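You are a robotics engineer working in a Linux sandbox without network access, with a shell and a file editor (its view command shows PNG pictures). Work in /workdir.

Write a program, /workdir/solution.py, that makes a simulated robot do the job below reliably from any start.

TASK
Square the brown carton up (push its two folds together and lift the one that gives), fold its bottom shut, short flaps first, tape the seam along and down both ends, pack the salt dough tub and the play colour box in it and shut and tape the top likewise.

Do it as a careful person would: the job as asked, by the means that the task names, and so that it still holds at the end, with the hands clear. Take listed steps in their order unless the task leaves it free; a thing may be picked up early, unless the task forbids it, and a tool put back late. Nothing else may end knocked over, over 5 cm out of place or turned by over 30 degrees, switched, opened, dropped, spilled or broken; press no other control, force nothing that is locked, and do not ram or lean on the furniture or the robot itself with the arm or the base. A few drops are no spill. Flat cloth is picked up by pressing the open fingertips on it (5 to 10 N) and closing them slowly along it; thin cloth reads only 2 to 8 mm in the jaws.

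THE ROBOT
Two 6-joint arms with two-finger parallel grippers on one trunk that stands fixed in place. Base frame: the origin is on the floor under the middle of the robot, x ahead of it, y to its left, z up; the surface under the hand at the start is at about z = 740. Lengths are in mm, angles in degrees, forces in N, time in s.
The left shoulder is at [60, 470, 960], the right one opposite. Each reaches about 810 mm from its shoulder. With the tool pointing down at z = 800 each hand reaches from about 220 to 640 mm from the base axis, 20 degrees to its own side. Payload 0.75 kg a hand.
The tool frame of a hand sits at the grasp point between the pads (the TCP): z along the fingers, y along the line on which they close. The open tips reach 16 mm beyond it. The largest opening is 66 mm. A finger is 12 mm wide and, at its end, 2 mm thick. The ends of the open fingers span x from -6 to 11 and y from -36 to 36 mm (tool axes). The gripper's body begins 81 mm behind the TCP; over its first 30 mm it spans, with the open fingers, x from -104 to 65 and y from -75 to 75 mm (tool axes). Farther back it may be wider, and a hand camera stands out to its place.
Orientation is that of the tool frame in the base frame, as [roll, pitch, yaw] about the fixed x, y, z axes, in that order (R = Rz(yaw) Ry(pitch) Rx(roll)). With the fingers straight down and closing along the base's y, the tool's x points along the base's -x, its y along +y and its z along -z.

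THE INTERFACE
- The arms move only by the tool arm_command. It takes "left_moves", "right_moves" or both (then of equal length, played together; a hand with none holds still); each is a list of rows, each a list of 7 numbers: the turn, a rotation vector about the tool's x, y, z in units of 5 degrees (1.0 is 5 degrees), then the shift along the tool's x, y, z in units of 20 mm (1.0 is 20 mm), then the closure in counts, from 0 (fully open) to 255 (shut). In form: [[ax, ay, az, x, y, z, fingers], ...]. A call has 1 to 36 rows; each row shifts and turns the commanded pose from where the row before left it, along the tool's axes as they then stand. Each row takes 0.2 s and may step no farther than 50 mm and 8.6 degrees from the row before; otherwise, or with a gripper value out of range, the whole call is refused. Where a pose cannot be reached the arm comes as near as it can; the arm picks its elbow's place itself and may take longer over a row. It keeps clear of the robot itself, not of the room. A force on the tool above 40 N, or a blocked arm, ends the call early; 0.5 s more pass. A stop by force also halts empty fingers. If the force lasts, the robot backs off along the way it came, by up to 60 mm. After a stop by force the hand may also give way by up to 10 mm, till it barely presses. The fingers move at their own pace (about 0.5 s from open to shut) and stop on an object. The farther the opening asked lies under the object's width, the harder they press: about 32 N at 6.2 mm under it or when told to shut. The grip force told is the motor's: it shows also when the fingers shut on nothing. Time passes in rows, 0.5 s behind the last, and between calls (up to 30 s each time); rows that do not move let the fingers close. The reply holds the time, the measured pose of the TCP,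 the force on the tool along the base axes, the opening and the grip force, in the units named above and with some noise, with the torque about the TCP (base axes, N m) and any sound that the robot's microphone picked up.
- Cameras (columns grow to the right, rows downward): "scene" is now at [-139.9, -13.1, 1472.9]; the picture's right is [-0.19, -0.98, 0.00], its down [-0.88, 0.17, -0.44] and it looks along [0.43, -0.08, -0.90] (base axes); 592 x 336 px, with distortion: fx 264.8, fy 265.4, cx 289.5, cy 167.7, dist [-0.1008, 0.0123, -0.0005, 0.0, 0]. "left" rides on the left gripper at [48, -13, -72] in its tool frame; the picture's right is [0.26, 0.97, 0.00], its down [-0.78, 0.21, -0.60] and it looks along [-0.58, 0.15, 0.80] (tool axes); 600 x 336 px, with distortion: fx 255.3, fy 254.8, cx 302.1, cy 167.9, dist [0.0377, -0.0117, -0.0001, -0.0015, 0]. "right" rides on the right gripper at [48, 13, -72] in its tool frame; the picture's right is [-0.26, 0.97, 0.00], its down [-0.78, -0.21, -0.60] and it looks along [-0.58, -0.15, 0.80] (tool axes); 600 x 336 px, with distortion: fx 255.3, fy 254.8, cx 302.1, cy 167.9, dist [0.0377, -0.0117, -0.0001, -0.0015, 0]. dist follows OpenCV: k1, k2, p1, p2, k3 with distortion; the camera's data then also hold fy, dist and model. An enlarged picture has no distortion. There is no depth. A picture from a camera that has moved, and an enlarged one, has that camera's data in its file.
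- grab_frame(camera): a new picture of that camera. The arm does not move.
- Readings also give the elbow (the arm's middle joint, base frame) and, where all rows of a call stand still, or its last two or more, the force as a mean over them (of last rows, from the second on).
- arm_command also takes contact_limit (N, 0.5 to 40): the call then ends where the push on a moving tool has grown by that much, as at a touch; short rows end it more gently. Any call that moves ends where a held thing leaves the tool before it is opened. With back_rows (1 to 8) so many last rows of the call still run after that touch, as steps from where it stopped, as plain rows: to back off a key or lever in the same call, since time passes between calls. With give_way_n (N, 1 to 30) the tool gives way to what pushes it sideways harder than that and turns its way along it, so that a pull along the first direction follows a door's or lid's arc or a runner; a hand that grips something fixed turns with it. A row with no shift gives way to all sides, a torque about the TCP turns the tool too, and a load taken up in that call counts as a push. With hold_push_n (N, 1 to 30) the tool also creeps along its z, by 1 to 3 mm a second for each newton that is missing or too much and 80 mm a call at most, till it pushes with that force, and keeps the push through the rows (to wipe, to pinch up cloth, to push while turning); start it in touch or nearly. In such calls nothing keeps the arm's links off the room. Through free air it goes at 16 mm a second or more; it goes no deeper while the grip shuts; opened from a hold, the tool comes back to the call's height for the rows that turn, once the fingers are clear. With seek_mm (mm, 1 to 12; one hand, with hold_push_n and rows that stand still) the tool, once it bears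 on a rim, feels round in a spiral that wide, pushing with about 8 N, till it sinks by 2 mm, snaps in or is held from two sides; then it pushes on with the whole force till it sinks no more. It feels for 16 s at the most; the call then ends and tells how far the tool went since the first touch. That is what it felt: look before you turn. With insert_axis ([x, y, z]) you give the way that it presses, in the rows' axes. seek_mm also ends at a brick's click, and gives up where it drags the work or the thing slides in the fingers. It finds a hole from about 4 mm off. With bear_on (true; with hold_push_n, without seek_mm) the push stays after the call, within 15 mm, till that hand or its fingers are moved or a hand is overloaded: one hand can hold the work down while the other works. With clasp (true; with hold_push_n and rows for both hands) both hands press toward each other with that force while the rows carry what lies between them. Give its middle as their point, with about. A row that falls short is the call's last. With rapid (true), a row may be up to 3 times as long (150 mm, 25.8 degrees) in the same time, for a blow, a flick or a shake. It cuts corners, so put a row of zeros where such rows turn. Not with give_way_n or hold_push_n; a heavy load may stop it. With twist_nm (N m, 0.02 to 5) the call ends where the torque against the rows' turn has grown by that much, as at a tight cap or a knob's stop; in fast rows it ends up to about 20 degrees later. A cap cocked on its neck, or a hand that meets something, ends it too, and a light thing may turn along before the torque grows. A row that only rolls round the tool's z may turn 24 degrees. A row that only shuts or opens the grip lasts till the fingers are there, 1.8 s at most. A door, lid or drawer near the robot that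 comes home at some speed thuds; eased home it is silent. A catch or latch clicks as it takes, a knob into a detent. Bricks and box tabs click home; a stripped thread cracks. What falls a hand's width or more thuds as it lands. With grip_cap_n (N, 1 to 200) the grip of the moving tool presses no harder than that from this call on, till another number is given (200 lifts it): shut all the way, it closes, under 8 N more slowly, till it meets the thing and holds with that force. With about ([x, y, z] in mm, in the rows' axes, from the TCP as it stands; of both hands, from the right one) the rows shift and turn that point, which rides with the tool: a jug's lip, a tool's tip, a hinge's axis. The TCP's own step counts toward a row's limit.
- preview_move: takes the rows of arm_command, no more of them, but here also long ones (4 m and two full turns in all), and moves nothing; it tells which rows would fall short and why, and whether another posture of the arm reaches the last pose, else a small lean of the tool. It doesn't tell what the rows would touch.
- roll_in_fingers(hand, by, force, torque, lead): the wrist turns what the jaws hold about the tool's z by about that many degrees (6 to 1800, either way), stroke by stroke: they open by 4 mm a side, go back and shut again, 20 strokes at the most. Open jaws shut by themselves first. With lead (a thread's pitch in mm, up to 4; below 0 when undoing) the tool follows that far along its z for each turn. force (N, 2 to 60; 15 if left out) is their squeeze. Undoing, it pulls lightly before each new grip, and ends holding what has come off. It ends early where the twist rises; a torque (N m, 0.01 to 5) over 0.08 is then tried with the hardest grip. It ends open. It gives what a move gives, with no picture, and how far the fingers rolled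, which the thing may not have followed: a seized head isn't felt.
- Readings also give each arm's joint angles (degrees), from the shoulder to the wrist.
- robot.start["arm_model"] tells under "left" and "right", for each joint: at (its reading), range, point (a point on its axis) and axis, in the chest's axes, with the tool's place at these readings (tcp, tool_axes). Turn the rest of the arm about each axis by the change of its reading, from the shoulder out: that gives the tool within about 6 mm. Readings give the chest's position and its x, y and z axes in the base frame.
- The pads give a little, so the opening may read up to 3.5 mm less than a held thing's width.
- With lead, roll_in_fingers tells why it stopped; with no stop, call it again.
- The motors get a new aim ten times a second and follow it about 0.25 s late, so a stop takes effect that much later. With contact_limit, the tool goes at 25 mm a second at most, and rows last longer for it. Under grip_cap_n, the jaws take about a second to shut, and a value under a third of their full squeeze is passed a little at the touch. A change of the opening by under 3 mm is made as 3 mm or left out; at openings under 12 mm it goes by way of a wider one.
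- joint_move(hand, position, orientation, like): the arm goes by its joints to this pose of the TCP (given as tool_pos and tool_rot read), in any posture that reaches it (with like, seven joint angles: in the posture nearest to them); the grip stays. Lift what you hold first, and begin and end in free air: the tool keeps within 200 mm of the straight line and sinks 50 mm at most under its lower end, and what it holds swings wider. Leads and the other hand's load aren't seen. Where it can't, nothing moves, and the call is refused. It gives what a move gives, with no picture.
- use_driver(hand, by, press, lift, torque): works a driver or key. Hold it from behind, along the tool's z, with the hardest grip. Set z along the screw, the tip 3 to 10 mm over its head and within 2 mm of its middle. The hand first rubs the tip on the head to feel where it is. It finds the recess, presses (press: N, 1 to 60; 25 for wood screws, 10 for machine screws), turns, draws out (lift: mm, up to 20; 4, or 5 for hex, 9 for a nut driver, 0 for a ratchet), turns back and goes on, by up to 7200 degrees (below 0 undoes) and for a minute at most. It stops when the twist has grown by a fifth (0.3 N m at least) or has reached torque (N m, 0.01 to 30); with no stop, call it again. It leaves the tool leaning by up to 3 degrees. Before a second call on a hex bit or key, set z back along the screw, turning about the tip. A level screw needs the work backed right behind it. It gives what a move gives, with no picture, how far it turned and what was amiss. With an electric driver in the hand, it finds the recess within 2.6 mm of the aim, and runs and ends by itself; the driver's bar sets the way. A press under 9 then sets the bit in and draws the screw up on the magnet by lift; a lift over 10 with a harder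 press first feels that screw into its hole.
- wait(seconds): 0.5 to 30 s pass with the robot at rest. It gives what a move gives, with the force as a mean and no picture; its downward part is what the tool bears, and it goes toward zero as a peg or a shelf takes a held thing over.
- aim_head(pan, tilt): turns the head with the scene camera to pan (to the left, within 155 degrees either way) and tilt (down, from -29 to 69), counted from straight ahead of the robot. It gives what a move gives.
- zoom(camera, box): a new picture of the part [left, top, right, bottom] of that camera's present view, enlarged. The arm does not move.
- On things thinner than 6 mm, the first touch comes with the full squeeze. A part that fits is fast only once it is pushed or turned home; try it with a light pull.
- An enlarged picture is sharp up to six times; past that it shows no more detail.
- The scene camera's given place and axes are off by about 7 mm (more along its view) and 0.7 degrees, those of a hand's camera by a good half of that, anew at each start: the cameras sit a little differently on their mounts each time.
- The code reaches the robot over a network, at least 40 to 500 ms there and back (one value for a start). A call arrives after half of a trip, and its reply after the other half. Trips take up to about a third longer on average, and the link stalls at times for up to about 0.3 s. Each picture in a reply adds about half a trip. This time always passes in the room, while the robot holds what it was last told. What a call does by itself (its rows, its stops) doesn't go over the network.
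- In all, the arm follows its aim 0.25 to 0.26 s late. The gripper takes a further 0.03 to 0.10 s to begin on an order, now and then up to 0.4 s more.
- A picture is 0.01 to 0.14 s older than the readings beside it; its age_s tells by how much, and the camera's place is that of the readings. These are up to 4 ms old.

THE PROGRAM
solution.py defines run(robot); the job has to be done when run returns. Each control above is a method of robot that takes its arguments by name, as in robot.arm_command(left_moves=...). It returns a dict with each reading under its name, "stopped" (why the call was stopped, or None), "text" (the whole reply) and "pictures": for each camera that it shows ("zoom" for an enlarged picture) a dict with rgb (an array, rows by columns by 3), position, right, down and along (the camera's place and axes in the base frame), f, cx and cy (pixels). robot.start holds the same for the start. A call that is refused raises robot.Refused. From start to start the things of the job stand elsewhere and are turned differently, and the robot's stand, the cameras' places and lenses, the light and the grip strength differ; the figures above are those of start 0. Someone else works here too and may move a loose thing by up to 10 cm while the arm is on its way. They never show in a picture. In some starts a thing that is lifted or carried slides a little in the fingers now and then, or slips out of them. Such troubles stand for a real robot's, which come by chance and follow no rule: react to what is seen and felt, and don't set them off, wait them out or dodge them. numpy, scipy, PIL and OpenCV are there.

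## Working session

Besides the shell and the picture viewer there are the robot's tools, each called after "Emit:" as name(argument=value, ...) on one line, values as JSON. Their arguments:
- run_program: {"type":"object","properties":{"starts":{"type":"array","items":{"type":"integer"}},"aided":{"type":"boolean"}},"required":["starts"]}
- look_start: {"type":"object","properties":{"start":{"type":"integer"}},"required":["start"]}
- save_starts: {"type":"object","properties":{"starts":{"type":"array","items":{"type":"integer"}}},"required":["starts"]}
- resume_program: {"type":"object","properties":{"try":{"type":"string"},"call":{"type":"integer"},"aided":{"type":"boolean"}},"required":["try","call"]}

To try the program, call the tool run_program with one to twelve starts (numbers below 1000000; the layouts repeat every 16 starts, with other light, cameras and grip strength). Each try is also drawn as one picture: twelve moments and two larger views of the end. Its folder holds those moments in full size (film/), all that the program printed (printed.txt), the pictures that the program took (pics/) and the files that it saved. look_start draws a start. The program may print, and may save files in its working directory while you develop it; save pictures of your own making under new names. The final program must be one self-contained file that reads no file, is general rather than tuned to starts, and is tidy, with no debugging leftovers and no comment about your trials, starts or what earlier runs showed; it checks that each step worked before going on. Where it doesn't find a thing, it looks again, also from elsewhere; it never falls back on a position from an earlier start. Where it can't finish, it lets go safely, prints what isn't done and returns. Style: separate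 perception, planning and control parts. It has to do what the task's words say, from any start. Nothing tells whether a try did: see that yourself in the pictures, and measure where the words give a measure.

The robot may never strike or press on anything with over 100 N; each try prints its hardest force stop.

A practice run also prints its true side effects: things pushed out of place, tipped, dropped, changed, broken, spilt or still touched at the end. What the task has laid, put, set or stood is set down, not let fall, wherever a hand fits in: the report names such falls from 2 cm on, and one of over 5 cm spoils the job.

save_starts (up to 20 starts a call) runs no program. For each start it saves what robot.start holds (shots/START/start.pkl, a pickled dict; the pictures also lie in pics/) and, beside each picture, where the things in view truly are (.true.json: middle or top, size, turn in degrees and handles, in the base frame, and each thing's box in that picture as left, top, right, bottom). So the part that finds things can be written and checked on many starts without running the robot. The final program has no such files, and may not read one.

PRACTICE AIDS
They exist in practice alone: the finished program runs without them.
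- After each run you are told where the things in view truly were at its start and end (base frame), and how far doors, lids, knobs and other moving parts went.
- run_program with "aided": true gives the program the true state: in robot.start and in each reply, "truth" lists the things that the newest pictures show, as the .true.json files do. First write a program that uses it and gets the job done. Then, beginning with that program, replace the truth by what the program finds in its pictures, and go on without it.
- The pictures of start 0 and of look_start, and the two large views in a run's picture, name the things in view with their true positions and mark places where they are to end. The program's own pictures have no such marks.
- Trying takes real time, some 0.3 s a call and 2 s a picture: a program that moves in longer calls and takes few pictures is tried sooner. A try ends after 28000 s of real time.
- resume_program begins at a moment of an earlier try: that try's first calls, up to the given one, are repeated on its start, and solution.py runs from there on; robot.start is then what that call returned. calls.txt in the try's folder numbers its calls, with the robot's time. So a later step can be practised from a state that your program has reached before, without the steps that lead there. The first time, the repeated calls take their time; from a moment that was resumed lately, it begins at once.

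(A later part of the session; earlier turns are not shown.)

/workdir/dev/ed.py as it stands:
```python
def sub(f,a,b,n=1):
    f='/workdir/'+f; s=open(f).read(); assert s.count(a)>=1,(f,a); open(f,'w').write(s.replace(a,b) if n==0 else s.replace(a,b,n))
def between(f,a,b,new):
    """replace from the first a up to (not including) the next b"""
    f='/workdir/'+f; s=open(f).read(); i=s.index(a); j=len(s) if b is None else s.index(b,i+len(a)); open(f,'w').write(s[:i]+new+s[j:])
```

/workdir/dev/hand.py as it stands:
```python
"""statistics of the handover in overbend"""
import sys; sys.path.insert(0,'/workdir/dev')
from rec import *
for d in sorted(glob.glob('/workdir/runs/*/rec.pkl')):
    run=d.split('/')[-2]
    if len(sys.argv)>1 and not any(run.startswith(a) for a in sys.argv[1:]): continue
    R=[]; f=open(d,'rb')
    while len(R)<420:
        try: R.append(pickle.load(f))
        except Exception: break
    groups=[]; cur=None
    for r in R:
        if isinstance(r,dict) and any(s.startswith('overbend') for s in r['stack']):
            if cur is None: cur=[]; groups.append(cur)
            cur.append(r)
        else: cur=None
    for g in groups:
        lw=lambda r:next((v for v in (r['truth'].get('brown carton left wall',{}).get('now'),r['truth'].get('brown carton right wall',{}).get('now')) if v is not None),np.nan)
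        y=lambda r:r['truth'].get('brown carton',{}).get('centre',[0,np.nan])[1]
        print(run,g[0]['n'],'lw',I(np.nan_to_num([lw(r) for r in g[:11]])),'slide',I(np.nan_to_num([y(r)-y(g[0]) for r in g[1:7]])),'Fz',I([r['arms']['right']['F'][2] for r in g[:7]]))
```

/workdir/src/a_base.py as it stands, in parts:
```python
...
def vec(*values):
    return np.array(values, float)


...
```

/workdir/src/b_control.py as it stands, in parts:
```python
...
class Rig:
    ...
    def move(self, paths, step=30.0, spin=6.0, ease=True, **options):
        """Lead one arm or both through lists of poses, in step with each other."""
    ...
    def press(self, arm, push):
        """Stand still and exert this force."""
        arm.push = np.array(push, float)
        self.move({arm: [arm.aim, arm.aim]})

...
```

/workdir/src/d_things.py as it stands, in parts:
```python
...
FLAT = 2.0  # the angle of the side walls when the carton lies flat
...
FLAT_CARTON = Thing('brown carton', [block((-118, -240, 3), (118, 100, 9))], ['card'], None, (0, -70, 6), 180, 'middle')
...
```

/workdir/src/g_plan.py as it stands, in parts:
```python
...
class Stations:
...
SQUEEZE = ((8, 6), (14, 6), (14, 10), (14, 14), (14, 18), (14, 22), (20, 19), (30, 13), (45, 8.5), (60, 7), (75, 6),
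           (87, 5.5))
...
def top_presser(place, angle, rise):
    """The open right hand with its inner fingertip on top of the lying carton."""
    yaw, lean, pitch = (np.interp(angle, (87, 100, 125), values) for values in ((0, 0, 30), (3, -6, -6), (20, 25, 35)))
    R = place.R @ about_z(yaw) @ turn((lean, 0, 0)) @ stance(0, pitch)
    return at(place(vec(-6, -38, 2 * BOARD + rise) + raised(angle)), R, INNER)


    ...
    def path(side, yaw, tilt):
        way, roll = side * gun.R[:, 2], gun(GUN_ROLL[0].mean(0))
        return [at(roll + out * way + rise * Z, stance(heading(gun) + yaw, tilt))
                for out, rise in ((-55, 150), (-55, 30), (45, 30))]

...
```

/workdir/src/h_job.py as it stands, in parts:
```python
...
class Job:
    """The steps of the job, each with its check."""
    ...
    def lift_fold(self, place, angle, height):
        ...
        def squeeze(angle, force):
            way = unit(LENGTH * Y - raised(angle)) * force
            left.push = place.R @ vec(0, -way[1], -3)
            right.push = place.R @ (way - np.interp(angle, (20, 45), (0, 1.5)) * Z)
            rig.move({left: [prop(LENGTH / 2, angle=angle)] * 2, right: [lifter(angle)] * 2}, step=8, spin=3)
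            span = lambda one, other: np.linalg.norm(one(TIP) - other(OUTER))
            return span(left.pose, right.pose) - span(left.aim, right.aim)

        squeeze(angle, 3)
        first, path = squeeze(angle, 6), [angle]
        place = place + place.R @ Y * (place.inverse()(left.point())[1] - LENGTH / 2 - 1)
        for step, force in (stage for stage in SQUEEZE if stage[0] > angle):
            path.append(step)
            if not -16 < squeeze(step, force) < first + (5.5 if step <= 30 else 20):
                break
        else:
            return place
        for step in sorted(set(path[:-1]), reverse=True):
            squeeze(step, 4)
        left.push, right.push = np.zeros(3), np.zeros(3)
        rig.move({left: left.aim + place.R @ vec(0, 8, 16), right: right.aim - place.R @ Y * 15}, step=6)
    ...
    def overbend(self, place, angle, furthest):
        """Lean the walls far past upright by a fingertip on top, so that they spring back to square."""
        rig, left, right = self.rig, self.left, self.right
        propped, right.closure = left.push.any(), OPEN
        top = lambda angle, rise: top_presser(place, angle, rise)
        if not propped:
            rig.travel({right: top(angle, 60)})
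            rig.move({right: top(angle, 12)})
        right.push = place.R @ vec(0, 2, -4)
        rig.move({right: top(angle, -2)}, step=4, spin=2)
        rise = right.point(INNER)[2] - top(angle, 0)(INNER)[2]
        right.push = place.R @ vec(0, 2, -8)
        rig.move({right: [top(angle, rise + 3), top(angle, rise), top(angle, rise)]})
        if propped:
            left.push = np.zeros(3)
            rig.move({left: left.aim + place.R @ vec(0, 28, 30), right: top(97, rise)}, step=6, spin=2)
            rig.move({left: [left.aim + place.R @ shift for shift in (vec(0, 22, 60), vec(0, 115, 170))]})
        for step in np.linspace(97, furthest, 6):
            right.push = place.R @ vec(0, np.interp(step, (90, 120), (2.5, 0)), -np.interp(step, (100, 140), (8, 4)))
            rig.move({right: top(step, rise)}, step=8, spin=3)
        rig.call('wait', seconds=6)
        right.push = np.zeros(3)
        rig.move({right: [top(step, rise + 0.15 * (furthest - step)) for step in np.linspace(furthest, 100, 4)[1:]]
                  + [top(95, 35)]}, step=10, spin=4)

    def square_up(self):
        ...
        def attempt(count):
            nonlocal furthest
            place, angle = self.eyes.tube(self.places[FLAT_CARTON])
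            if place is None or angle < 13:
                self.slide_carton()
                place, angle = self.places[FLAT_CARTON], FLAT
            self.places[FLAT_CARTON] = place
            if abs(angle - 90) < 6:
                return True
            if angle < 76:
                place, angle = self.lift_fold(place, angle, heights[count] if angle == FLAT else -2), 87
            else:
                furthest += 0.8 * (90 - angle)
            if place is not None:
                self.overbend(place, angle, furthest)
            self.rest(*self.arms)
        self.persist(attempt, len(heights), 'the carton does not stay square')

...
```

```bash
cd /workdir && python3 dev/rec.py 143_start121 140 200 lrwf | cut -c1-200; echo; python3 dev/rec.py 143_start116 104 126 lrwf | cut -c1-200; cat runs/143_start121*/printed.txt | head -40
```

```text
140  B414,-85,742,-1 L329,342,989 e1,-1,1 F-3,4,-3 R329,-402,990 e1,-1,1 F-5,-3,-3 bw178
141 attempt:1770 B414,-85,742,-1 L329,342,989 e1,-1,1 F-3,4,-3 R329,-402,990 e1,-1,1 F-5,-3,-3 bw178
142 find:1567 B414,-85,742,-1 L329,342,989 e1,-1,1 F-3,4,-3 R329,-402,990 e1,-1,1 F-5,-3,-3 bw178
143 lift_fold:1700 B414,-85,742,-1 L404,40,910 e-2,-2,0 F-7,7,1 R402,-305,919 e1,1,1 F-8,-4,0 bw178
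144 lift_fold:1701 B414,-85,742,-1 L409,32,763 e3,1,1 F-4,4,4 R400,-305,766 e-1,1,-1 F2,1,3 bw178
145 lift_fold:1703 B414,-85,742,-1 L407,31,739 e1,0,-23 F-1,-1,0 R400,-305,766 e-1,1,-1 F-2,0,1 bw178 STOP
146 lift_fold:1703 B414,-85,742,-1 L407,32,739 e0,0,0 F0,2,0 R401,-304,744 e1,2,-23 F3,1,3 bw178 STOP
147 lift_fold:1708 B414,-85,742,-1 L408,30,739 e2,7,0 F-8,11,9 R403,-300,751 e2,-1,1 F-4,-1,0 bw178
148 lift_fold:1708 B414,-85,742,-1 L408,30,739 e2,7,0 F-9,12,10 R404,-300,750 e3,-1,1 F-5,-2,0 bw178
149 lift_fold:1713 B414,-85,742,-1 L410,26,739 e5,10,0 F-8,14,13 R406,-292,753 e5,0,3 F-6,-3,3 bw178
150 lift_fold:1723 B414,-81,742,-2 L411,25,739 e5,8,0 F-6,13,10 R404,-288,753 e4,4,4 F-6,-3,1 bw178
151 lift_fold:1724 B413,-81,742,-2 L408,19,739 e2,3,0 F-7,12,7 R403,-287,753 e2,5,4 F-8,-7,3 bw178
152 lift_fold:1728 B413,-81,746,-1 t2 L407,19,739 e2,1,0 F7,-4,-1 R404,-287,767 e3,3,3 F-1,-4,-6 bw178
153 lift_fold:1728 B413,-80,750,-1 t5 L407,19,739 e1,1,0 F7,-2,-1 R405,-285,782 e4,1,3 F-1,-5,-6 bw178
154 lift_fold:1728 B413,-80,750,-1 t5 L406,19,739 e1,0,0 F8,0,0 R405,-285,782 e4,2,4 F1,-8,-6 bw178
155 lift_fold:1728 B413,-80,750,-1 t5 L406,19,739 e1,1,0 F6,5,-2 R405,-284,782 e4,2,4 F1,-11,-4 bw178
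156 lift_fold:1728 B412,-80,744,-1 t2 L406,19,739 e1,1,0 F7,8,-1 R405,-283,783 e4,4,4 F3,-11,-4 bw170 lw10
157 lift_fold:1728 B411,-80,742,-1 L405,19,739 e-1,0,0 F8,9,-1 R404,-282,783 e3,5,4 F1,-16,-4 bw166 lw14
158 lift_fold:1728 B410,-81,742,-1 L404,18,739 e-1,0,0 F8,8,-2 R404,-278,797 e3,5,5 F-2,-13,-3 bw160 lw20
159 lift_fold:1728 B410,-81,742,-1 L403,18,739 e-2,0,0 F8,1,-2 R403,-269,818 e2,4,5 F0,-8,-4 bw150 lw30
160 lift_fold:1728 B409,-81,742,-1 L403,19,739 e-3,0,0 F3,1,4 R403,-251,842 e2,0,1 F5,-4,-1 bw138 lw42
161 lift_fold:1728 B410,-81,742,0 L405,19,739 e-1,1,0 F3,1,4 R406,-221,868 e4,2,7 F1,-6,0 bw121 lw59
162 lift_fold:1728 B410,-80,742,0 L404,20,739 e-1,1,0 F0,2,5 R407,-185,885 e5,4,10 F-4,-8,5 bw105 lw75
163 lift_fold:1728 B410,-80,743,0 t1 L404,20,739 e-1,2,0 F-1,3,6 R407,-152,890 e4,8,11 F-4,-7,8 
164 overbend:1748 B410,-80,744,0 L404,20,739 e-1,2,0 F-1,2,6 R408,-159,887 e3,1,1 F-6,-9,1 bw95 lw85
165 overbend:1751 B409,-80,743,0 L404,20,739 e-1,2,0 F-1,3,7 R407,-161,886 e2,0,-1 F2,0,4 bw96 lw84
166 overbend:1754 B413,-48,742,0 L407,50,768 e2,3,-1 F7,-6,-7 R404,-134,887 e-1,1,-4 F-5,-8,0 bw144 lw36
167 overbend:1755 B413,-48,742,0 L408,167,938 e0,5,-1 F8,-3,-2 R404,-134,887 e0,2,-4 F-5,-8,0 bw144 lw36
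168 overbend:1758 B413,-48,742,0 L408,167,938 e0,5,-1 F8,-5,-3 R404,-133,887 e0,2,-4 F-4,-8,0 bw144 lw36
169 overbend:1758 B413,-48,742,0 L407,167,938 e0,6,-1 F7,-3,-2 R409,-113,884 e0,0,-4 F-5,-8,0 bw144 lw36
170 overbend:1758 B413,-48,742,0 L407,167,938 e0,6,-1 F7,-4,-3 R416,-94,877 e2,-3,-4 F1,0,4 bw144 lw36
171 overbend:1758 B413,-48,742,0 L407,167,938 e0,6,-1 F7,-3,-3 R421,-71,866 e2,-3,-5 F-1,3,3 bw144 lw36
172 overbend:1758 B413,-48,742,0 L407,167,938 e0,6,-1 F7,-2,-3 R423,-53,855 e2,-2,-3 F-5,-8,2 bw144 lw36
173 overbend:1758 B413,-48,742,0 L407,167,938 e0,6,-1 F7,-3,-2 R424,-38,840 e4,-2,-2 F-4,-9,2 bw144 lw36
174 overbend:1759 B413,-48,742,0 L407,168,938 e0,6,-1 F4,-2,-3 R424,-36,841 e4,-1,-1 F-4,-6,3 bw144 lw36
175 overbend:1761 B413,-48,742,0 L407,168,938 e-1,7,-1 F4,-2,-1 R407,-141,931 e3,-1,4 F6,11,-1 bw144 lw36
176 rest:1584 B413,-48,742,0 L407,168,938 e-1,7,-1 F4,-2,-1 R408,-142,931 e3,-1,4 F6,8,0 bw144 lw36
177 rest:1585 B413,-48,742,0 L330,344,990 e0,4,0 F6,-2,1 R330,-398,992 e0,2,2 F6,3,1 bw144
178 rest:1587 B413,-48,742,0 L329,342,990 e-1,2,0 F-6,4,-2 R329,-398,992 e-1,2,2 F5,2,0 bw144
179 rest:1587 B413,-48,742,0 L329,342,990 e0,0,0 F-5,4,-3 R329,-399,991 e-1,1,1 F-5,0,-2 bw144
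180 attempt:1770 B413,-48,742,0 L329,342,990 e0,0,0 F-5,4,-3 R329,-399,991 e0,0,0 F-5,0,-2 bw144
181 lift_fold:1700 B413,-48,742,0 L406,74,910 e0,0,0 F-7,6,1 R401,-237,908 e1,1,1 F-5,-5,0 bw144 lw36
182 lift_fold:1701 B413,-48,742,0 L406,65,764 e0,0,2 F-6,5,5 R400,-238,844 e-1,0,-1 F1,0,3 bw144 lw36
183 lift_fold:1703 B413,-48,742,0 L406,64,739 e0,-1,-23 F0,-1,-1 R399,-238,844 e-2,1,-1 F-2,-1,0 bw144 lw36 STOP
184 lift_fold:1708 B413,-48,742,0 L407,63,739 e1,7,0 F-10,12,12 R403,-231,836 e3,0,5 F-6,-5,1 bw144 lw36
185 lift_fold:1708 B413,-48,742,0 L407,63,739 e1,7,0 F-10,10,10 R404,-230,831 e3,1,5 F-6,-5,0 bw144 lw36
186 lift_fold:1713 B413,-44,742,-1 L409,60,739 e3,10,0 F-7,13,9 R404,-224,831 e3,0,5 F-6,-6,2 bw144 lw36
187 lift_fold:1723 B413,-43,742,-1 L409,57,739 e3,7,0 F3,2,5 R403,-223,830 e3,1,4 F-6,-7,2 bw144 lw36
188 lift_fold:1724 B413,-43,742,-1 L409,56,739 e3,6,0 F4,3,8 R403,-222,831 e3,2,5 F-7,-10,3 bw144 lw36
189 lift_fold:1728 B411,-41,742,1 L404,58,739 e-2,3,0 F8,-1,-4 R407,-216,836 e6,-2,5 F-2,-10,1 bw141 lw39
190 lift_fold:1728 B411,-41,742,1 L404,59,739 e-1,4,0 F0,6,8 R408,-186,865 e7,0,13 F-1,-7,6 bw124 lw56
191 lift_fold:1728 B412,-41,742,1 L405,59,739 e-1,4,0 F1,5,9 R408,-146,885 e6,6,20 F-7,-10,21 bw105 lw75
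192 lift_fold:1728 B412,-41,743,1 t1 L404,59,739 e-1,3,0 F0,5,9 R407,-112,891 e5,11,21 F-4,-6,14 
193 overbend:1748 B411,-41,744,1 t1 L404,59,739 e-1,3,0 F-2,6,10 R405,-122,887 e0,1,2 F-6,-8,0 bw96 lw84
194 overbend:1751 B411,-41,744,1 t1 L404,59,739 e-1,3,0 F-1,5,10 R404,-123,887 e-1,0,0 F2,1,4 bw97 lw83
195 overbend:1754 B410,-31,742,0 L405,87,767 e-1,4,-2 F6,-5,-7 R401,-97,888 e-3,1,-3 F-6,-9,-1 bw141 lw39
196 overbend:1755 B410,-31,742,0 L408,200,938 e0,2,-1 F0,-1,-5 R401,-97,888 e-3,2,-3 F-4,-9,0 bw141 lw39
197 overbend:1758 B410,-31,742,0 L408,200,938 e0,2,-1 F0,0,-5 R402,-97,888 e-3,2,-3 F-4,-8,1 bw141 lw39
198 overbend:1758 B410,-31,742,0 L408,200,939 e0,2,-1 F0,0,-5 R407,-75,886 e-1,1,-3 F-6,-9,0 bw141 lw39
199 overbend:1758 B410,-31,742,0 L408,200,939 e0,2,0 F0,-1,-4 R415,-56,878 e1,-3,-3 F0,1,4 bw141 lw39
200 overbend:1758 B410,-31,742,0 L409,200,939 e0,2,0 F0,0,-5 R419,-34,868 e0,-3,-4 F0,0,4 bw141 lw39

104 lift_fold:1728 B401,10,746,-2 t3 L394,117,738 e-1,1,0 F7,-2,-2 R397,-188,768 e4,3,-2 F-1,-5,-6 bw178
105 lift_fold:1728 B401,11,750,-2 t5 L394,117,739 e-1,1,0 F7,-1,-1 R398,-187,781 e4,2,-3 F-1,-6,-7 bw178
106 lift_fold:1728 B401,11,750,-2 t5 L394,117,739 e-1,1,0 F8,2,-1 R398,-187,782 e4,2,-2 F1,-8,-5 bw178
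107 lift_fold:1728 B401,11,751,-2 t5 L394,116,738 e-1,0,0 F8,5,0 R397,-186,782 e4,2,-2 F-1,-12,-5 bw178
108 lift_fold:1728 B400,11,742,-2 L393,117,738 e-2,0,0 F6,9,-1 R395,-184,783 e2,5,-1 F0,-12,-4 bw166 lw14
109 lift_fold:1728 B400,11,742,-2 L393,117,739 e-2,0,0 F6,13,0 R396,-183,783 e3,5,-1 F3,-14,-3 bw165 lw15
110 lift_fold:1728 B399,11,742,-2 L393,117,739 e-2,0,0 F6,10,1 R395,-179,797 e2,5,-1 F-1,-15,-4 bw160 lw20
111 lift_fold:1728 B399,11,742,-2 L392,117,739 e-3,1,0 F1,8,2 R395,-170,817 e2,5,-2 F-1,-10,-4 bw150 lw30
112 lift_fold:1728 B399,10,742,-2 L391,116,738 e-4,0,0 F3,4,7 R398,-151,844 e4,2,-2 F1,-8,0 bw137 lw43
113 lift_fold:1728 B399,10,742,-2 L391,117,738 e-4,0,0 F2,3,7 R398,-124,868 e5,1,1 F1,-7,-2 bw122 lw58
114 lift_fold:1728 B399,10,742,-2 L392,117,738 e-3,0,0 F1,3,9 R399,-87,885 e6,5,5 F-6,-11,11 bw105 lw75
115 lift_fold:1728 B399,9,743,-2 t1 L392,117,738 e-3,0,0 F0,3,8 R399,-56,890 e5,6,5 F-4,-9,8 
116 overbend:1748 B399,9,743,-2 t1 L392,117,738 e-3,0,0 F-1,2,8 R400,-59,885 e4,3,-1 F-6,-10,4 bw94 lw86
117 overbend:1751 B399,9,743,-2 L392,117,738 e-3,0,0 F-2,2,8 R400,-59,885 e4,3,0 F1,0,10 bw93 lw87
118 overbend:1754 B399,9,742,-2 L393,145,767 e-2,1,-1 F6,-4,-7 R400,-34,889 e4,3,0 F-4,-10,6 bw84 lw96
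119 overbend:1755 B399,9,742,-2 L396,261,938 e0,2,-1 F-1,-1,-6 R400,-34,889 e4,4,0 F-3,-9,7 bw84 lw96
120 overbend:1758 B399,9,742,-2 L396,261,938 e0,2,0 F-1,0,-6 R400,-33,889 e4,4,0 F-4,-8,6 bw84 lw96
121 overbend:1758 B399,9,742,-2 L396,261,938 e1,2,0 F0,-1,-5 R403,-12,886 e4,3,0 F-4,-8,6 bw75 lw105
122 overbend:1758 B399,9,742,-2 L397,262,938 e1,2,0 F1,-1,-5 R409,11,880 e5,4,1 F4,4,9 bw66 lw114
123 overbend:1758 B398,5,742,-1 L397,262,939 e1,2,1 F1,-1,-4 R413,33,868 e3,3,-1 F-2,1,8 bw56 lw124
124 overbend:1758 B397,0,742,-1 L397,262,939 e1,2,1 F1,-1,-4 R413,50,852 e3,2,-5 F-6,-13,5 bw45 lw135
125 overbend:1758 B404,11,749,-1 t4 L397,262,940 e2,2,1 F1,-2,-4 R419,68,853 e9,5,12 F-6,-11,11 bw45 lw135
126 overbend:1759 B405,13,747,-1 t3 L398,262,941 e2,3,2 F2,0,-2 R419,68,852 e9,6,12 F-3,-9,11 bw45 lw135
```

```bash
cd /workdir && cat dev/ed.py dev/b.sh dev/x_full.py | head -120; grep -n "def between" -A12 src/a_base.py; grep -n "class Stations" -A40 src/g_plan.py; grep -n "def tube" -A25 src/e_sight.py
```

```text
def sub(f,a,b,n=1):
    f='/workdir/'+f; s=open(f).read(); assert s.count(a)>=1,(f,a); open(f,'w').write(s.replace(a,b) if n==0 else s.replace(a,b,n))
def between(f,a,b,new):
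    """replace from the first a up to (not including) the next b"""
    f='/workdir/'+f; s=open(f).read(); i=s.index(a); j=len(s) if b is None else s.index(b,i+len(a)); open(f,'w').write(s[:i]+new+s[j:])
#!/bin/bash
# build the debugging version: b.sh ["run-prefixes" ck|- -] [until]; an experiment(job) or extra hooks may be given in $X (a file)
cd /workdir; st=""; if [ -n "$1" ] && [ "$1" != - ]; then for p in $1; do for d in runs/$p*; do [ -f $d/ck_$2.txt ] || continue; read n s < $d/ck_$2.txt; st="$st $s"; echo -n "$(basename $d):$n  "; done; done; echo; fi
{ cat src/a_base.py src/d_things.py src/c_calibration.py src/e_sight.py $(ls src/f_*.py 2>/dev/null) src/g_plan.py src/b_control.py src/h_job.py dev/dbg2.py dev/hooks.py $X; echo "STATE='$st'.split()"; echo "UNTIL=${3:-None}"; } > solution.py; python3 -m pyflakes solution.py 2>/dev/null | grep -v "unable to detect\|redefinition\|imported but"; python3 -m py_compile solution.py
def brief():
    b=truebox(); return (str(b[1].round().astype(int)) if b else '')+' '+' '.join(''.join(w[0] for w in n.split()[2:])+'=%.0f'%t['now'] for n,t in sorted(TRUTH.items()) if 'now' in t and 'carton' in n and abs(t['now'])>2.5 and abs(t['now']-90)>3)+' t%d'%TRUTH['brown carton']['tilt']
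def carton(tag=''):
    if tag and 'brown carton' in TRUTH: log('   T',tag,brief())
def wrap_m(cls,name,after=None,before=None):
    f=getattr(cls,name)
    def g(self,*a,**k):
        before and before(self,*a,**k)
        r=f(self,*a,**k); after and after(self,r,*a,**k); return r
    setattr(cls,name,g)
def _zoomed(name,after):
    f=getattr(Eyes,name)
    def g(self,*a,**k):
        z=self.zoom; got=[]
        self.zoom=lambda *aa:(got.append(z(*aa)),got[-1])[1]
        try: r=f(self,*a,**k)
        finally: del self.zoom
        keep(name,got[0].rgb[:,:,::-1]); _pk.dump(_pack((got[0],self.tints,a,dict(TRUTH),r),set()),open(f"{D['calls']:04d}_{name}.pkl",'wb')); after(r,*a,**k); return r
    setattr(Eyes,name,g)
_tc=tape_contrast
FORCE_FAR=False
def tape_contrast(view,table,c,places):
    r=_tc(view,table,c,places); name='seam' if len(places)>5 else 'near' if places[0][0]>0 else 'far'
    _pk.dump(_pack((view,table,c,dict(TRUTH),r),set()),open(f"{D['calls']:04d}_{name}.pkl",'wb')); log('  ',D['calls'],'taped',name,round(float(r),3))
    return 1 if FORCE_FAR and name=='far' else r
def _in(r,thing,c):
    t=TRUTH.get(thing.name); log('  ',D['calls'],'inside',r,t and (true_box().inverse()(t['centre']),t['tilt']))
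_zoomed('inside',_in)
wrap_m(Job,'back_off',before=lambda self,*a:(log('  ',D['calls'],'BACK OFF',repr(D.get('why'))[:110]),keep('backoff',self.eyes.view('scene').rgb[:,:,::-1]),carton('back')))
def _stop_init(self,*a): Exception.__init__(self,*a); D['why']=(_where(),a)
Stopped.__init__=_stop_init
wrap_m(Job,'fold_short_flaps',after=lambda self,r,*a:(self.rig.call('wait',seconds=.5),carton('short')))
wrap_m(Job,'fold_long_flaps',after=lambda self,r:log('   held z',self.felt(self.left).inverse()(self.left.point())))
wrap_m(Job,'survey',after=lambda self,r:log('stations',*[s.p[:2] for s in (self.stations.squaring,self.stations.taping,self.stations.packing)],'edge',self.map.edge))
_wr=within_reach
def within_reach(h,p):
    r=_wr(h,p); d=np.linalg.norm(r.p-p.p)
    if d>3 and D.get('wr')!=_where(): D['wr']=_where(); log('   REACH',h,_where(),round(d))
    return r
def _sq(self,r,place,angle,height):
    log('  ',D['calls'],'lift_fold',round(angle),height,'->','up' if r else 'NO')
wrap_m(Job,'lift_fold',after=_sq)
def _lt(self,r):
    log('  ',D['calls'],'lay_tape',r,D.pop('snaps',[]))
wrap_m(Job,'lay_tape',after=_lt)
_r3=Job.roll
def _roll3(self,*a,**k):
    r=_r3(self,*a,**k)
    if 'snap' in self.rig.reply['text']: D.setdefault('snaps',[]).append(tuple(int(v) for v in a[:2]))
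    return r
Job.roll=_roll3
def gunstr():
    t=TRUTH.get('red tape gun'); return t and f"true {vec(*t['centre'])} y{t['yaw']:.0f} t{t['tilt']:.0f} h{t['handles'][0][2]:.0f}"
def _fg(r,view,table):
    g=r[0]; keep('fallen',draw(view,placed(g,GUN_RED+GUN_ROLL+GUN_TAPE) if g else []))
    if view.focal[0]>700 or not r[1]: log('  ',D['calls'],'fallen',g and (g.p.round(),round(heading(g)),g.R[2].round(1)),r[1],gunstr())
wrap_fn('fallen_gun',_fg)
for _n in ('topple_gun','fetch_gun'): wrap_m(Job,_n,after=lambda self,r,g,_n=_n:log('  ',D['calls'],_n,gunstr()))
Job.gun_fell=False
133:class Stations:
134-    """Where the carton is squared up, where it is folded and taped, and where it is packed."""
135-
136-    def __init__(self, room, gun):
137-        beside_gun = np.vstack(placed(gun, GUN.body))[:, 1].max() + 310
138-        y = np.clip(beside_gun, -80, 15)
139-        self.squaring = upright(min(400, room.map.back(y - 240, y + 100) - 135), y)
140-        self.taping = upright(min(max(350, room.edge + 88), room.map.back(-250, 0) - 172), -115, 135)
141-        self.packing = upright(min(self.taping.p[0] - 5, room.map.back(-70, 130) - 168), 30, 90)
142-
143-    def spare(self, points):
144-        """How far points on the table lie from where the carton and the hands will work."""
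145-        x, y = np.moveaxis(points[..., :2] - self.squaring.p[:2], -1, 0)
146-        squaring = [y - 185, np.maximum(y - 255, abs(x) - 30), np.maximum(y - 215, np.maximum(-x, x - 110))]
147-        return np.minimum.reduce([*squaring, points[..., 1] - self.packing.p[1] - 120])
148-
149-
150-def parking_margin(room, stations, thing, place):
151-    outline = footprint(placed(place, thing.body))
152-    return min(room.gap(outline).min() - 8, stations.spare(outline).min(), outline[:, 0].min() - room.edge - 4)
153-
154-
155-def spots(room, stations, thing, place, midway=False):
156-    """Places to set a thing down, the best first: out of the way, or midway within both hands' reach."""
157-    grid = np.stack(np.meshgrid(np.arange(240, 560, 10.0), np.arange(-60, 370, 10.0)), -1).reshape(-1, 2)
158-    ranked = []
159-    for yaw in ([0] if thing is TUB else [0, 45, 90, 135]):
160-        outline = grid[:, None] + footprint(placed(upright(0, 0, yaw), thing.body))
161-        margin = np.minimum(room.gap(outline).min(1) - 8, outline[..., 0].min(1) - room.edge - 4)
162-        if midway:
163-            merit = np.minimum(margin, 15) - 0.15 * np.hypot(grid[:, 0] - 300, 2 * grid[:, 1])
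164-        else:
165-            merit = (np.minimum(np.minimum(margin, stations.spare(outline).min(1)), 20)
166-                     - 0.02 * np.linalg.norm(grid - place.p[:2], axis=1) - 0.04 * abs(grid[:, 0] - 350))
167-        ranked += [(merit[i], *grid[i], yaw) for i in np.flatnonzero(margin > 0)]
168-    return [upright(*entry[1:]) for entry in sorted(ranked, reverse=True)[:60]]
169-
170-
171-def carrying_height(room, thing, start, end):
172-    """Just off the table where the way is free, else over all that stands on it."""
173-    way = np.linspace(start.p, end.p, 30)
306:    def tube(self, near):
307-        """The place of the lying carton and the angle that its walls are raised by."""
308-        shape = lambda x, y, yaw, angle: placed(upright(x, y, yaw), lying_tube(np.clip(angle, 0, 135)))
309-        starts = [(near.p[0], near.p[1] + dy, heading(near), angle)
310-                  for dy in range(-60, 61, 20) for angle in range(2, 120, 11)]
311-        values = self.fit(shape, starts, (12, 12, 6, 10))
312-        return (None, None) if values is None else (upright(*values[:3]), np.clip(values[3], 0, 135))
313-
314-    def carton(self, near, upper, lower):
315-        """The place of the standing carton's middle, with its upper and lower flaps at these angles."""
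316-        place = lambda x, y, yaw: upright(x, y, yaw, TABLE + (LID if lower == SHUT_END else RIM))
317-        shape = lambda x, y, yaw, skew: placed(place(x, y, yaw), carton_parts(upper, lower, np.clip(skew, -14, 14)))
318-        starts = [(near.p[0] + dx, near.p[1] + dy, heading(near) + yaw, 0)
319-                  for dx, dy, yaw in product((-25, 0, 25), (-25, 0, 25), range(-90, 90, 15))]
320-        values = self.fit(shape, starts, (12, 12, 6, 4), ('card', 'roll'), ('yellow', 'purple'))
321-        return None if values is None else place(*values[:2], 112 + wrap(values[2] - 112, 180))
322-
323-    def shut_carton(self, near, lower):
324-        """The place of the standing carton whose upper end is shut; the place given, if that does not show."""
325-        carton = self.carton(near, SHUT_END, lower) or near
326-        view = self.zoom(placed(carton, [block(HALF_SIZE * (-1, -1, 1), HALF_SIZE)]), 16)
327-        return lid_place(view, self.tints['scene'], carton)
328-
329-    def seam_taped(self, carton):
330-        """Whether tape shows all along the seam on top."""
331-        view = self.zoom(placed(carton, [block(HALF_SIZE * (-1, -1, 0), HALF_SIZE)]))
```

```bash
cd /workdir && grep -n "def between" -A12 src/*.py | head -20; cp -r src bak/src_143; python3 - <<'E'
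import sys; sys.path.insert(0,'dev')
from ed import *
sub('src/h_job.py','''        for step, force in (stage for stage in SQUEEZE if stage[0] > angle):
''','''        for place in between([place, self.stations.squaring], 15, 3) if angle != FLAT else ():
            squeeze(angle, 6)
        for step, force in (stage for stage in SQUEEZE if stage[0] > angle):
''')
sub('src/h_job.py','''        if propped:
            left.push = np.zeros(3)
''','''        lacking = np.clip(10 - right.force[2], 0, 7)
        if propped:
            rig.press(right, place.R @ vec(0, 3, -11 - lacking))
            left.push = np.zeros(3)
''')
sub('src/h_job.py','''            right.push = place.R @ vec(0, np.interp(step, (90, 120), (2.5, 0)), -np.interp(step, (100, 140), (8, 4)))
''','''            force = np.interp(step, (100, 140), (8 + lacking, 4))
            right.push = place.R @ vec(0, np.interp(step, (90, 120), (2.5, 0)), -force)
''')
sub('src/h_job.py','''            if place is not None:
                self.overbend(place, angle, furthest)
''','''            if place is not None:
                self.places[FLAT_CARTON] = place
                self.overbend(place, angle, furthest)
''')
E
cat > dev/x_collapse.py <<'E'
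_ob=Job.overbend
def _collapse(self,place,angle,furthest):
    D['ob']=D.get('ob',0)+1
    if D['ob']>1: return _ob(self,place,angle,furthest)
    rig,left,right=self.rig,self.left,self.right
    right.push=place.R@vec(0,2,-1.5); rig.move({right:top_presser(place,angle,0)},step=4,spin=2)
    left.push=np.zeros(3)
    rig.move({left:[left.aim+place.R@s for s in (vec(25,28,0),vec(30,60,30),vec(0,115,170))],right:top_presser(place,97,0)},step=6,spin=2)
    right.push=np.zeros(3)
    rig.move({right:top_presser(place,95,35)})
Job.overbend=_collapse
E
X="dev/x_full.py" dev/b.sh - - 5
```

```text
src/g_plan.py:417:def between(corners, step, spin):
src/g_plan.py-418-    """Poses through some corners, no farther apart than a step and a spin."""
src/g_plan.py-419-    poses = corners[:1]
src/g_plan.py-420-    for one, other in zip(corners, corners[1:]):
src/g_plan.py-421-        count = np.ceil(max(np.linalg.norm(other.p - one.p) / step, np.linalg.norm(rotvec(one.R.T @ other.R)) / spin))
src/g_plan.py-422-        poses += [one.toward(other, share) for share in np.arange(1, count + 1) / max(count, 1)]
src/g_plan.py-423-    return poses
src/g_plan.py-424-
src/g_plan.py-425-
src/g_plan.py-426-def shifting_route(carton, station):
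src/g_plan.py-427-    """Clasps that take the carton, standing on its head, to a station: moving only along its length, and turning."""
src/g_plan.py-428-    corners = [carton + (4 - BARE) * Z]
src/g_plan.py-429-    goal = Pose((*station.p[:2], corners[0].p[2]), station.R)
```

Emit:
run_program(starts=[121,111,21], aided=true)

```text
start 121: the program ran to its end; ended at 243 s after 154 calls; force stops 0; side effects: none; picture: runs/144_start121/film.png
truly, at the start (base frame, mm): salt dough tub middle [347.0, 111.0, 771.0], turned 157.0 degrees; brown carton inside top [241.0, -89.0, 813.0], turned -88.0 degrees; play colour box middle [456.0, 36.0, 765.0], turned -143.0 degrees; press piston middle [478.0, 245.0, 777.0], turned 90.0 degrees; pin cap middle [373.0, 250.0, 749.0], turned 90.0 degrees; noodle die middle [278.0, 250.0, 747.0], turned 90.0 degrees; brown carton back top flap middle [372.0, -224.0, 751.0], turned to 0.0 degrees (shut 90.0, open 0.0); press barrel middle [488.0, 335.0, 775.0], turned 90.0 degrees; lever knob middle [383.0, 340.0, 757.0], turned 90.0 degrees; brown carton back wall middle [289.0, -227.0, 751.0], turned to 178.0 degrees (shut 90.0, open 0.0); star die middle [288.0, 340.0, 747.0], turned 90.0 degrees; brown carton left top flap middle [362.0, -54.0, 748.0], turned to 0.0 degrees (shut 90.0, open 0.0); brown carton front top flap middle [367.0, -84.0, 742.0], turned to 0.0 degrees (shut 90.0, open 0.0); brown carton back bottom flap middle [205.0, -230.0, 751.0], turned to 0.0 degrees (shut 90.0, open 0.0); brown carton left wall middle [282.0, -57.0, 748.0], turned to 2.0 degrees (shut 90.0, open 0.0); carton leaflet middle [645.0, -233.0, 873.0], turned -90.0 degrees
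truly, at the end (base frame, mm): brown carton middle [409.0, -78.0, 742.0], turned -90.0 degrees; salt dough tub middle [337.0, 213.0, 771.0], turned -143.0 degrees; play colour box middle [515.0, 174.0, 765.0], turned -179.0 degrees; lever knob middle [383.0, 340.0, 757.0], turned 90.0 degrees; star die middle [288.0, 340.0, 747.0], turned 90.0 degrees; press barrel middle [488.0, 335.0, 775.0], turned 90.0 degrees; noodle die middle [278.0, 250.0, 747.0], turned 90.0 degrees; press stand middle [436.0, 465.0, 837.0], turned -90.0 degrees; press piston middle [478.0, 245.0, 777.0], turned 90.0 degrees; brown carton right bottom flap middle [330.0, -179.0, 814.0], turned to 0.0 degrees (shut 90.0, open 0.0); brown carton right wall middle [410.0, -178.0, 814.0], turned to 91.6 degrees (shut 90.0, open 0.0); pivot pin middle [393.0, 595.0, 780.0], turned 90.0 degrees; red tape gun middle [442.0, -599.0, 769.0], turned 10.0 degrees; brown carton right top flap middle [490.0, -177.0, 814.0], turned to -0.0 degrees (shut 90.0, open 0.0); brown carton back bottom flap middle [326.0, -75.0, 885.0], turned to 0.0 degrees (shut 90.0, open 0.0); pin block middle [393.0, 595.0, 762.0], turned -90.0 degrees
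truly, parts that move: brown carton back top flap turns from 90 (shut) to 0 (open) degrees: 0 at the start, 0 to 0 on the way, 0 at the end; brown carton back wall turns from 90 (shut) to 0 (open) degrees: 178 at the start, 45 to 178 on the way, 88.4 at the end; brown carton left top flap turns from 90 (shut) to 0 (open) degrees: 0 at the start, 0 to 0 on the way, 0 at the end; brown carton front top flap turns from 90 (shut) to 0 (open) degrees: 0 at the start, 0 to 0.1 on the way, 0.1 at the end; brown carton back bottom flap turns from 90 (shut) to 0 (open) degrees: 0 at the start, 0 to 0 on the way, 0 at the end; brown carton left wall turns from 90 (shut) to 0 (open) degrees: 2 at the start, 2 to 135 on the way, 91.6 at the end; brown carton left bottom flap turns from 90 (shut) to 0 (open) degrees: 0 at the start, 0 to 0 on the way, 0 at the end; brown carton front bottom flap turns from 90 (shut) to 0 (open) degrees: 0 at the start, 0 to 0.7 on the way, 0.6 at the end

start 111: the program ran to its end; ended at 221 s after 159 calls; force stops 0; side effects: none; picture: runs/144_start111/film.png
truly, at the start (base frame, mm): salt dough tub middle [492.0, 74.0, 771.0], turned 126.0 degrees; brown carton inside top [471.0, -100.0, 813.0], turned -101.0 degrees; play colour box middle [373.0, 150.0, 765.0], turned -126.0 degrees; brown carton back bottom flap middle [404.0, -230.0, 751.0], turned to 0.0 degrees (shut 90.0, open 0.0); brown carton front bottom flap middle [430.0, -93.0, 742.0], turned to 0.0 degrees (shut 90.0, open 0.0); brown carton left bottom flap middle [439.0, -64.0, 748.0], turned to 0.0 degrees (shut 90.0, open 0.0); brown carton back wall middle [486.0, -246.0, 751.0], turned to 178.0 degrees (shut 90.0, open 0.0); brown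 carton left wall middle [518.0, -79.0, 748.0], turned to 2.0 degrees (shut 90.0, open 0.0); brown carton back top flap middle [568.0, -262.0, 751.0], turned to 0.0 degrees (shut 90.0, open 0.0); red tape gun middle [473.0, -427.0, 769.0], turned 20.0 degrees; noodle die middle [378.0, 350.0, 747.0], turned 90.0 degrees; brown carton front top flap middle [595.0, -124.0, 742.0], turned to 0.0 degrees (shut 90.0, open 0.0); brown carton left top flap middle [597.0, -94.0, 748.0], turned to 0.0 degrees (shut 90.0, open 0.0)
truly, at the end (base frame, mm): brown carton middle [411.0, -32.0, 742.0], turned -88.0 degrees; salt dough tub middle [354.0, 273.0, 771.0], turned 87.0 degrees; brown carton inside top [368.0, -33.0, 813.0], turned -88.0 degrees; play colour box middle [455.0, 260.0, 765.0], turned 0.0 degrees; noodle die middle [378.0, 350.0, 747.0], turned 90.0 degrees; star die middle [388.0, 440.0, 747.0], turned 90.0 degrees; red tape gun middle [473.0, -427.0, 769.0], turned 20.0 degrees; pin cap middle [473.0, 350.0, 749.0], turned 90.0 degrees; lever knob middle [483.0, 440.0, 757.0], turned 90.0 degrees; brown carton right bottom flap middle [334.0, -134.0, 814.0], turned to 0.0 degrees (shut 90.0, open 0.0); brown carton left bottom flap middle [327.0, 69.0, 814.0], turned to 0.0 degrees (shut 90.0, open 0.0); brown carton left wall middle [407.0, 72.0, 814.0], turned to 91.4 degrees (shut 90.0, open 0.0); press piston middle [578.0, 345.0, 777.0], turned 90.0 degrees; brown carton right wall middle [414.0, -132.0, 814.0], turned to 91.4 degrees (shut 90.0, open 0.0); press barrel middle [588.0, 435.0, 775.0], turned 90.0 degrees; brown carton left top flap middle [487.0, 74.0, 814.0], turned to 0.0 degrees (shut 90.0, open 0.0)
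truly, parts that move: brown carton back bottom flap turns from 90 (shut) to 0 (open) degrees: 0 at the start, 0 to 0 on the way, 0 at the end; brown carton front bottom flap turns from 90 (shut) to 0 (open) degrees: 0 at the start, 0 to 0.1 on the way, 0.1 at the end; brown carton left bottom flap turns from 90 (shut) to 0 (open) degrees: 0 at the start, 0 to 0 on the way, 0 at the end; brown carton back wall turns from 90 (shut) to 0 (open) degrees: 178 at the start, 45 to 178 on the way, 88.6 at the end; brown carton left wall turns from 90 (shut) to 0 (open) degrees: 2 at the start, 2 to 135 on the way, 91.4 at the end; brown carton back top flap turns from 90 (shut) to 0 (open) degrees: 0 at the start, 0 to 0 on the way, 0 at the end; brown carton front top flap turns from 90 (shut) to 0 (open) degrees: 0 at the start, 0 to 0.2 on the way, 0.2 at the end; brown carton left top flap turns from 90 (shut) to 0 (open) degrees: 0 at the start, 0 to 0 on the way, 0 at the end

start 21: the program ran to its end; ended at 217 s after 153 calls; force stops 0; side effects: none; picture: runs/144_start21/film.png
truly, at the start (base frame, mm): brown carton middle [506.0, -174.0, 742.0], turned -85.0 degrees; salt dough tub middle [336.0, -3.0, 771.0], turned 124.0 degrees; brown carton inside top [464.0, -178.0, 813.0], turned -85.0 degrees; play colour box middle [523.0, 153.0, 765.0], turned -84.0 degrees; brown carton back bottom flap middle [435.0, -322.0, 751.0], turned to 0.0 degrees (shut 90.0, open 0.0); brown carton front bottom flap middle [422.0, -182.0, 742.0], turned to 0.0 degrees (shut 90.0, open 0.0); brown carton left bottom flap middle [423.0, -152.0, 748.0], turned to 0.0 degrees (shut 90.0, open 0.0); brown carton back wall middle [519.0, -314.0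, 751.0], turned to 178.0 degrees (shut 90.0, open 0.0); brown carton left wall middle [503.0, -144.0, 748.0], turned to 2.0 degrees (shut 90.0, open 0.0); noodle die middle [328.0, 300.0, 747.0], turned 90.0 degrees; brown carton back top flap middle [602.0, -306.0, 751.0], turned to 0.0 degrees (shut 90.0, open 0.0); pin cap middle [423.0, 300.0, 749.0], turned 90.0 degrees; brown carton front top flap middle [589.0, -166.0, 742.0], turned to 0.0 degrees (shut 90.0, open 0.0); brown carton left top flap middle [582.0, -137.0, 748.0], turned to 0.0 degrees (shut 90.0, open 0.0); red tape gun middle [487.0, -513.0, 769.0], turned -3.0 degrees; press piston middle [528.0, 295.0, 777.0], turned 90.0 degrees
truly, at the end (base frame, mm): brown carton middle [394.0, -73.0, 742.0], turned -87.0 degrees; salt dough tub middle [350.0, 231.0, 771.0], turned 124.0 degrees; brown carton inside top [352.0, -75.0, 813.0], turned -87.0 degrees; play colour box middle [463.0, 217.0, 765.0], turned -44.0 degrees; noodle die middle [328.0, 300.0, 747.0], turned 90.0 degrees; star die middle [338.0, 390.0, 747.0], turned 90.0 degrees; lever knob middle [433.0, 390.0, 757.0], turned 90.0 degrees; pin cap middle [423.0, 300.0, 749.0], turned 90.0 degrees; brown carton right bottom flap middle [320.0, -177.0, 814.0], turned to -0.0 degrees (shut 90.0, open 0.0); brown carton right wall middle [400.0, -173.0, 814.0], turned to 91.6 degrees (shut 90.0, open 0.0); press piston middle [528.0, 295.0, 777.0], turned 90.0 degrees; press barrel middle [538.0, 385.0, 775.0], turned 90.0 degrees; red tape gun middle [487.0, -513.0, 769.0], turned -3.0 degrees; press stand middle [486.0, 515.0, 837.0], turned -90.0 degrees; brown carton right top flap middle [480.0, -168.0, 814.0], turned to -0.0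 degrees (shut 90.0, open 0.0); brown carton back bottom flap middle [310.0, -74.0, 885.0], turned to 0.0 degrees (shut 90.0, open 0.0)
truly, parts that move: brown carton back bottom flap turns from 90 (shut) to 0 (open) degrees: 0 at the start, 0 to 0 on the way, 0 at the end; brown carton front bottom flap turns from 90 (shut) to 0 (open) degrees: 0 at the start, 0 to 0.1 on the way, 0.1 at the end; brown carton left bottom flap turns from 90 (shut) to 0 (open) degrees: 0 at the start, 0 to 0 on the way, 0 at the end; brown carton back wall turns from 90 (shut) to 0 (open) degrees: 178 at the start, 45 to 178 on the way, 88.4 at the end; brown carton left wall turns from 90 (shut) to 0 (open) degrees: 2 at the start, 2 to 135 on the way, 91.6 at the end; brown carton back top flap turns from 90 (shut) to 0 (open) degrees: 0 at the start, 0 to 0 on the way, 0 at the end; brown carton front top flap turns from 90 (shut) to 0 (open) degrees: 0 at the start, 0 to 0.1 on the way, 0.1 at the end; brown carton left top flap turns from 90 (shut) to 0 (open) degrees: 0 at the start, 0 to 0 on the way, 0 at the end
```

```bash
cd /workdir && python3 dev/hand.py 144; X="dev/x_full.py dev/x_collapse.py" dev/b.sh - - 5
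```

```text
144_start111 141 lw 85,85,86,96,96,96,105,113,122,131,135 slide 0,0,0,0,0,0 Fz 1,6,11,8,8,5,6
144_start121 136 lw 85,86,86,96,96,96,104,113,122,131,135 slide 0,0,0,0,0,0 Fz 0,7,9,7,7,6,4
144_start21 135 lw 87,86,86,97,98,97,105,114,123,132,135 slide 0,0,0,0,0,0 Fz 5,7,12,7,8,5,6
```

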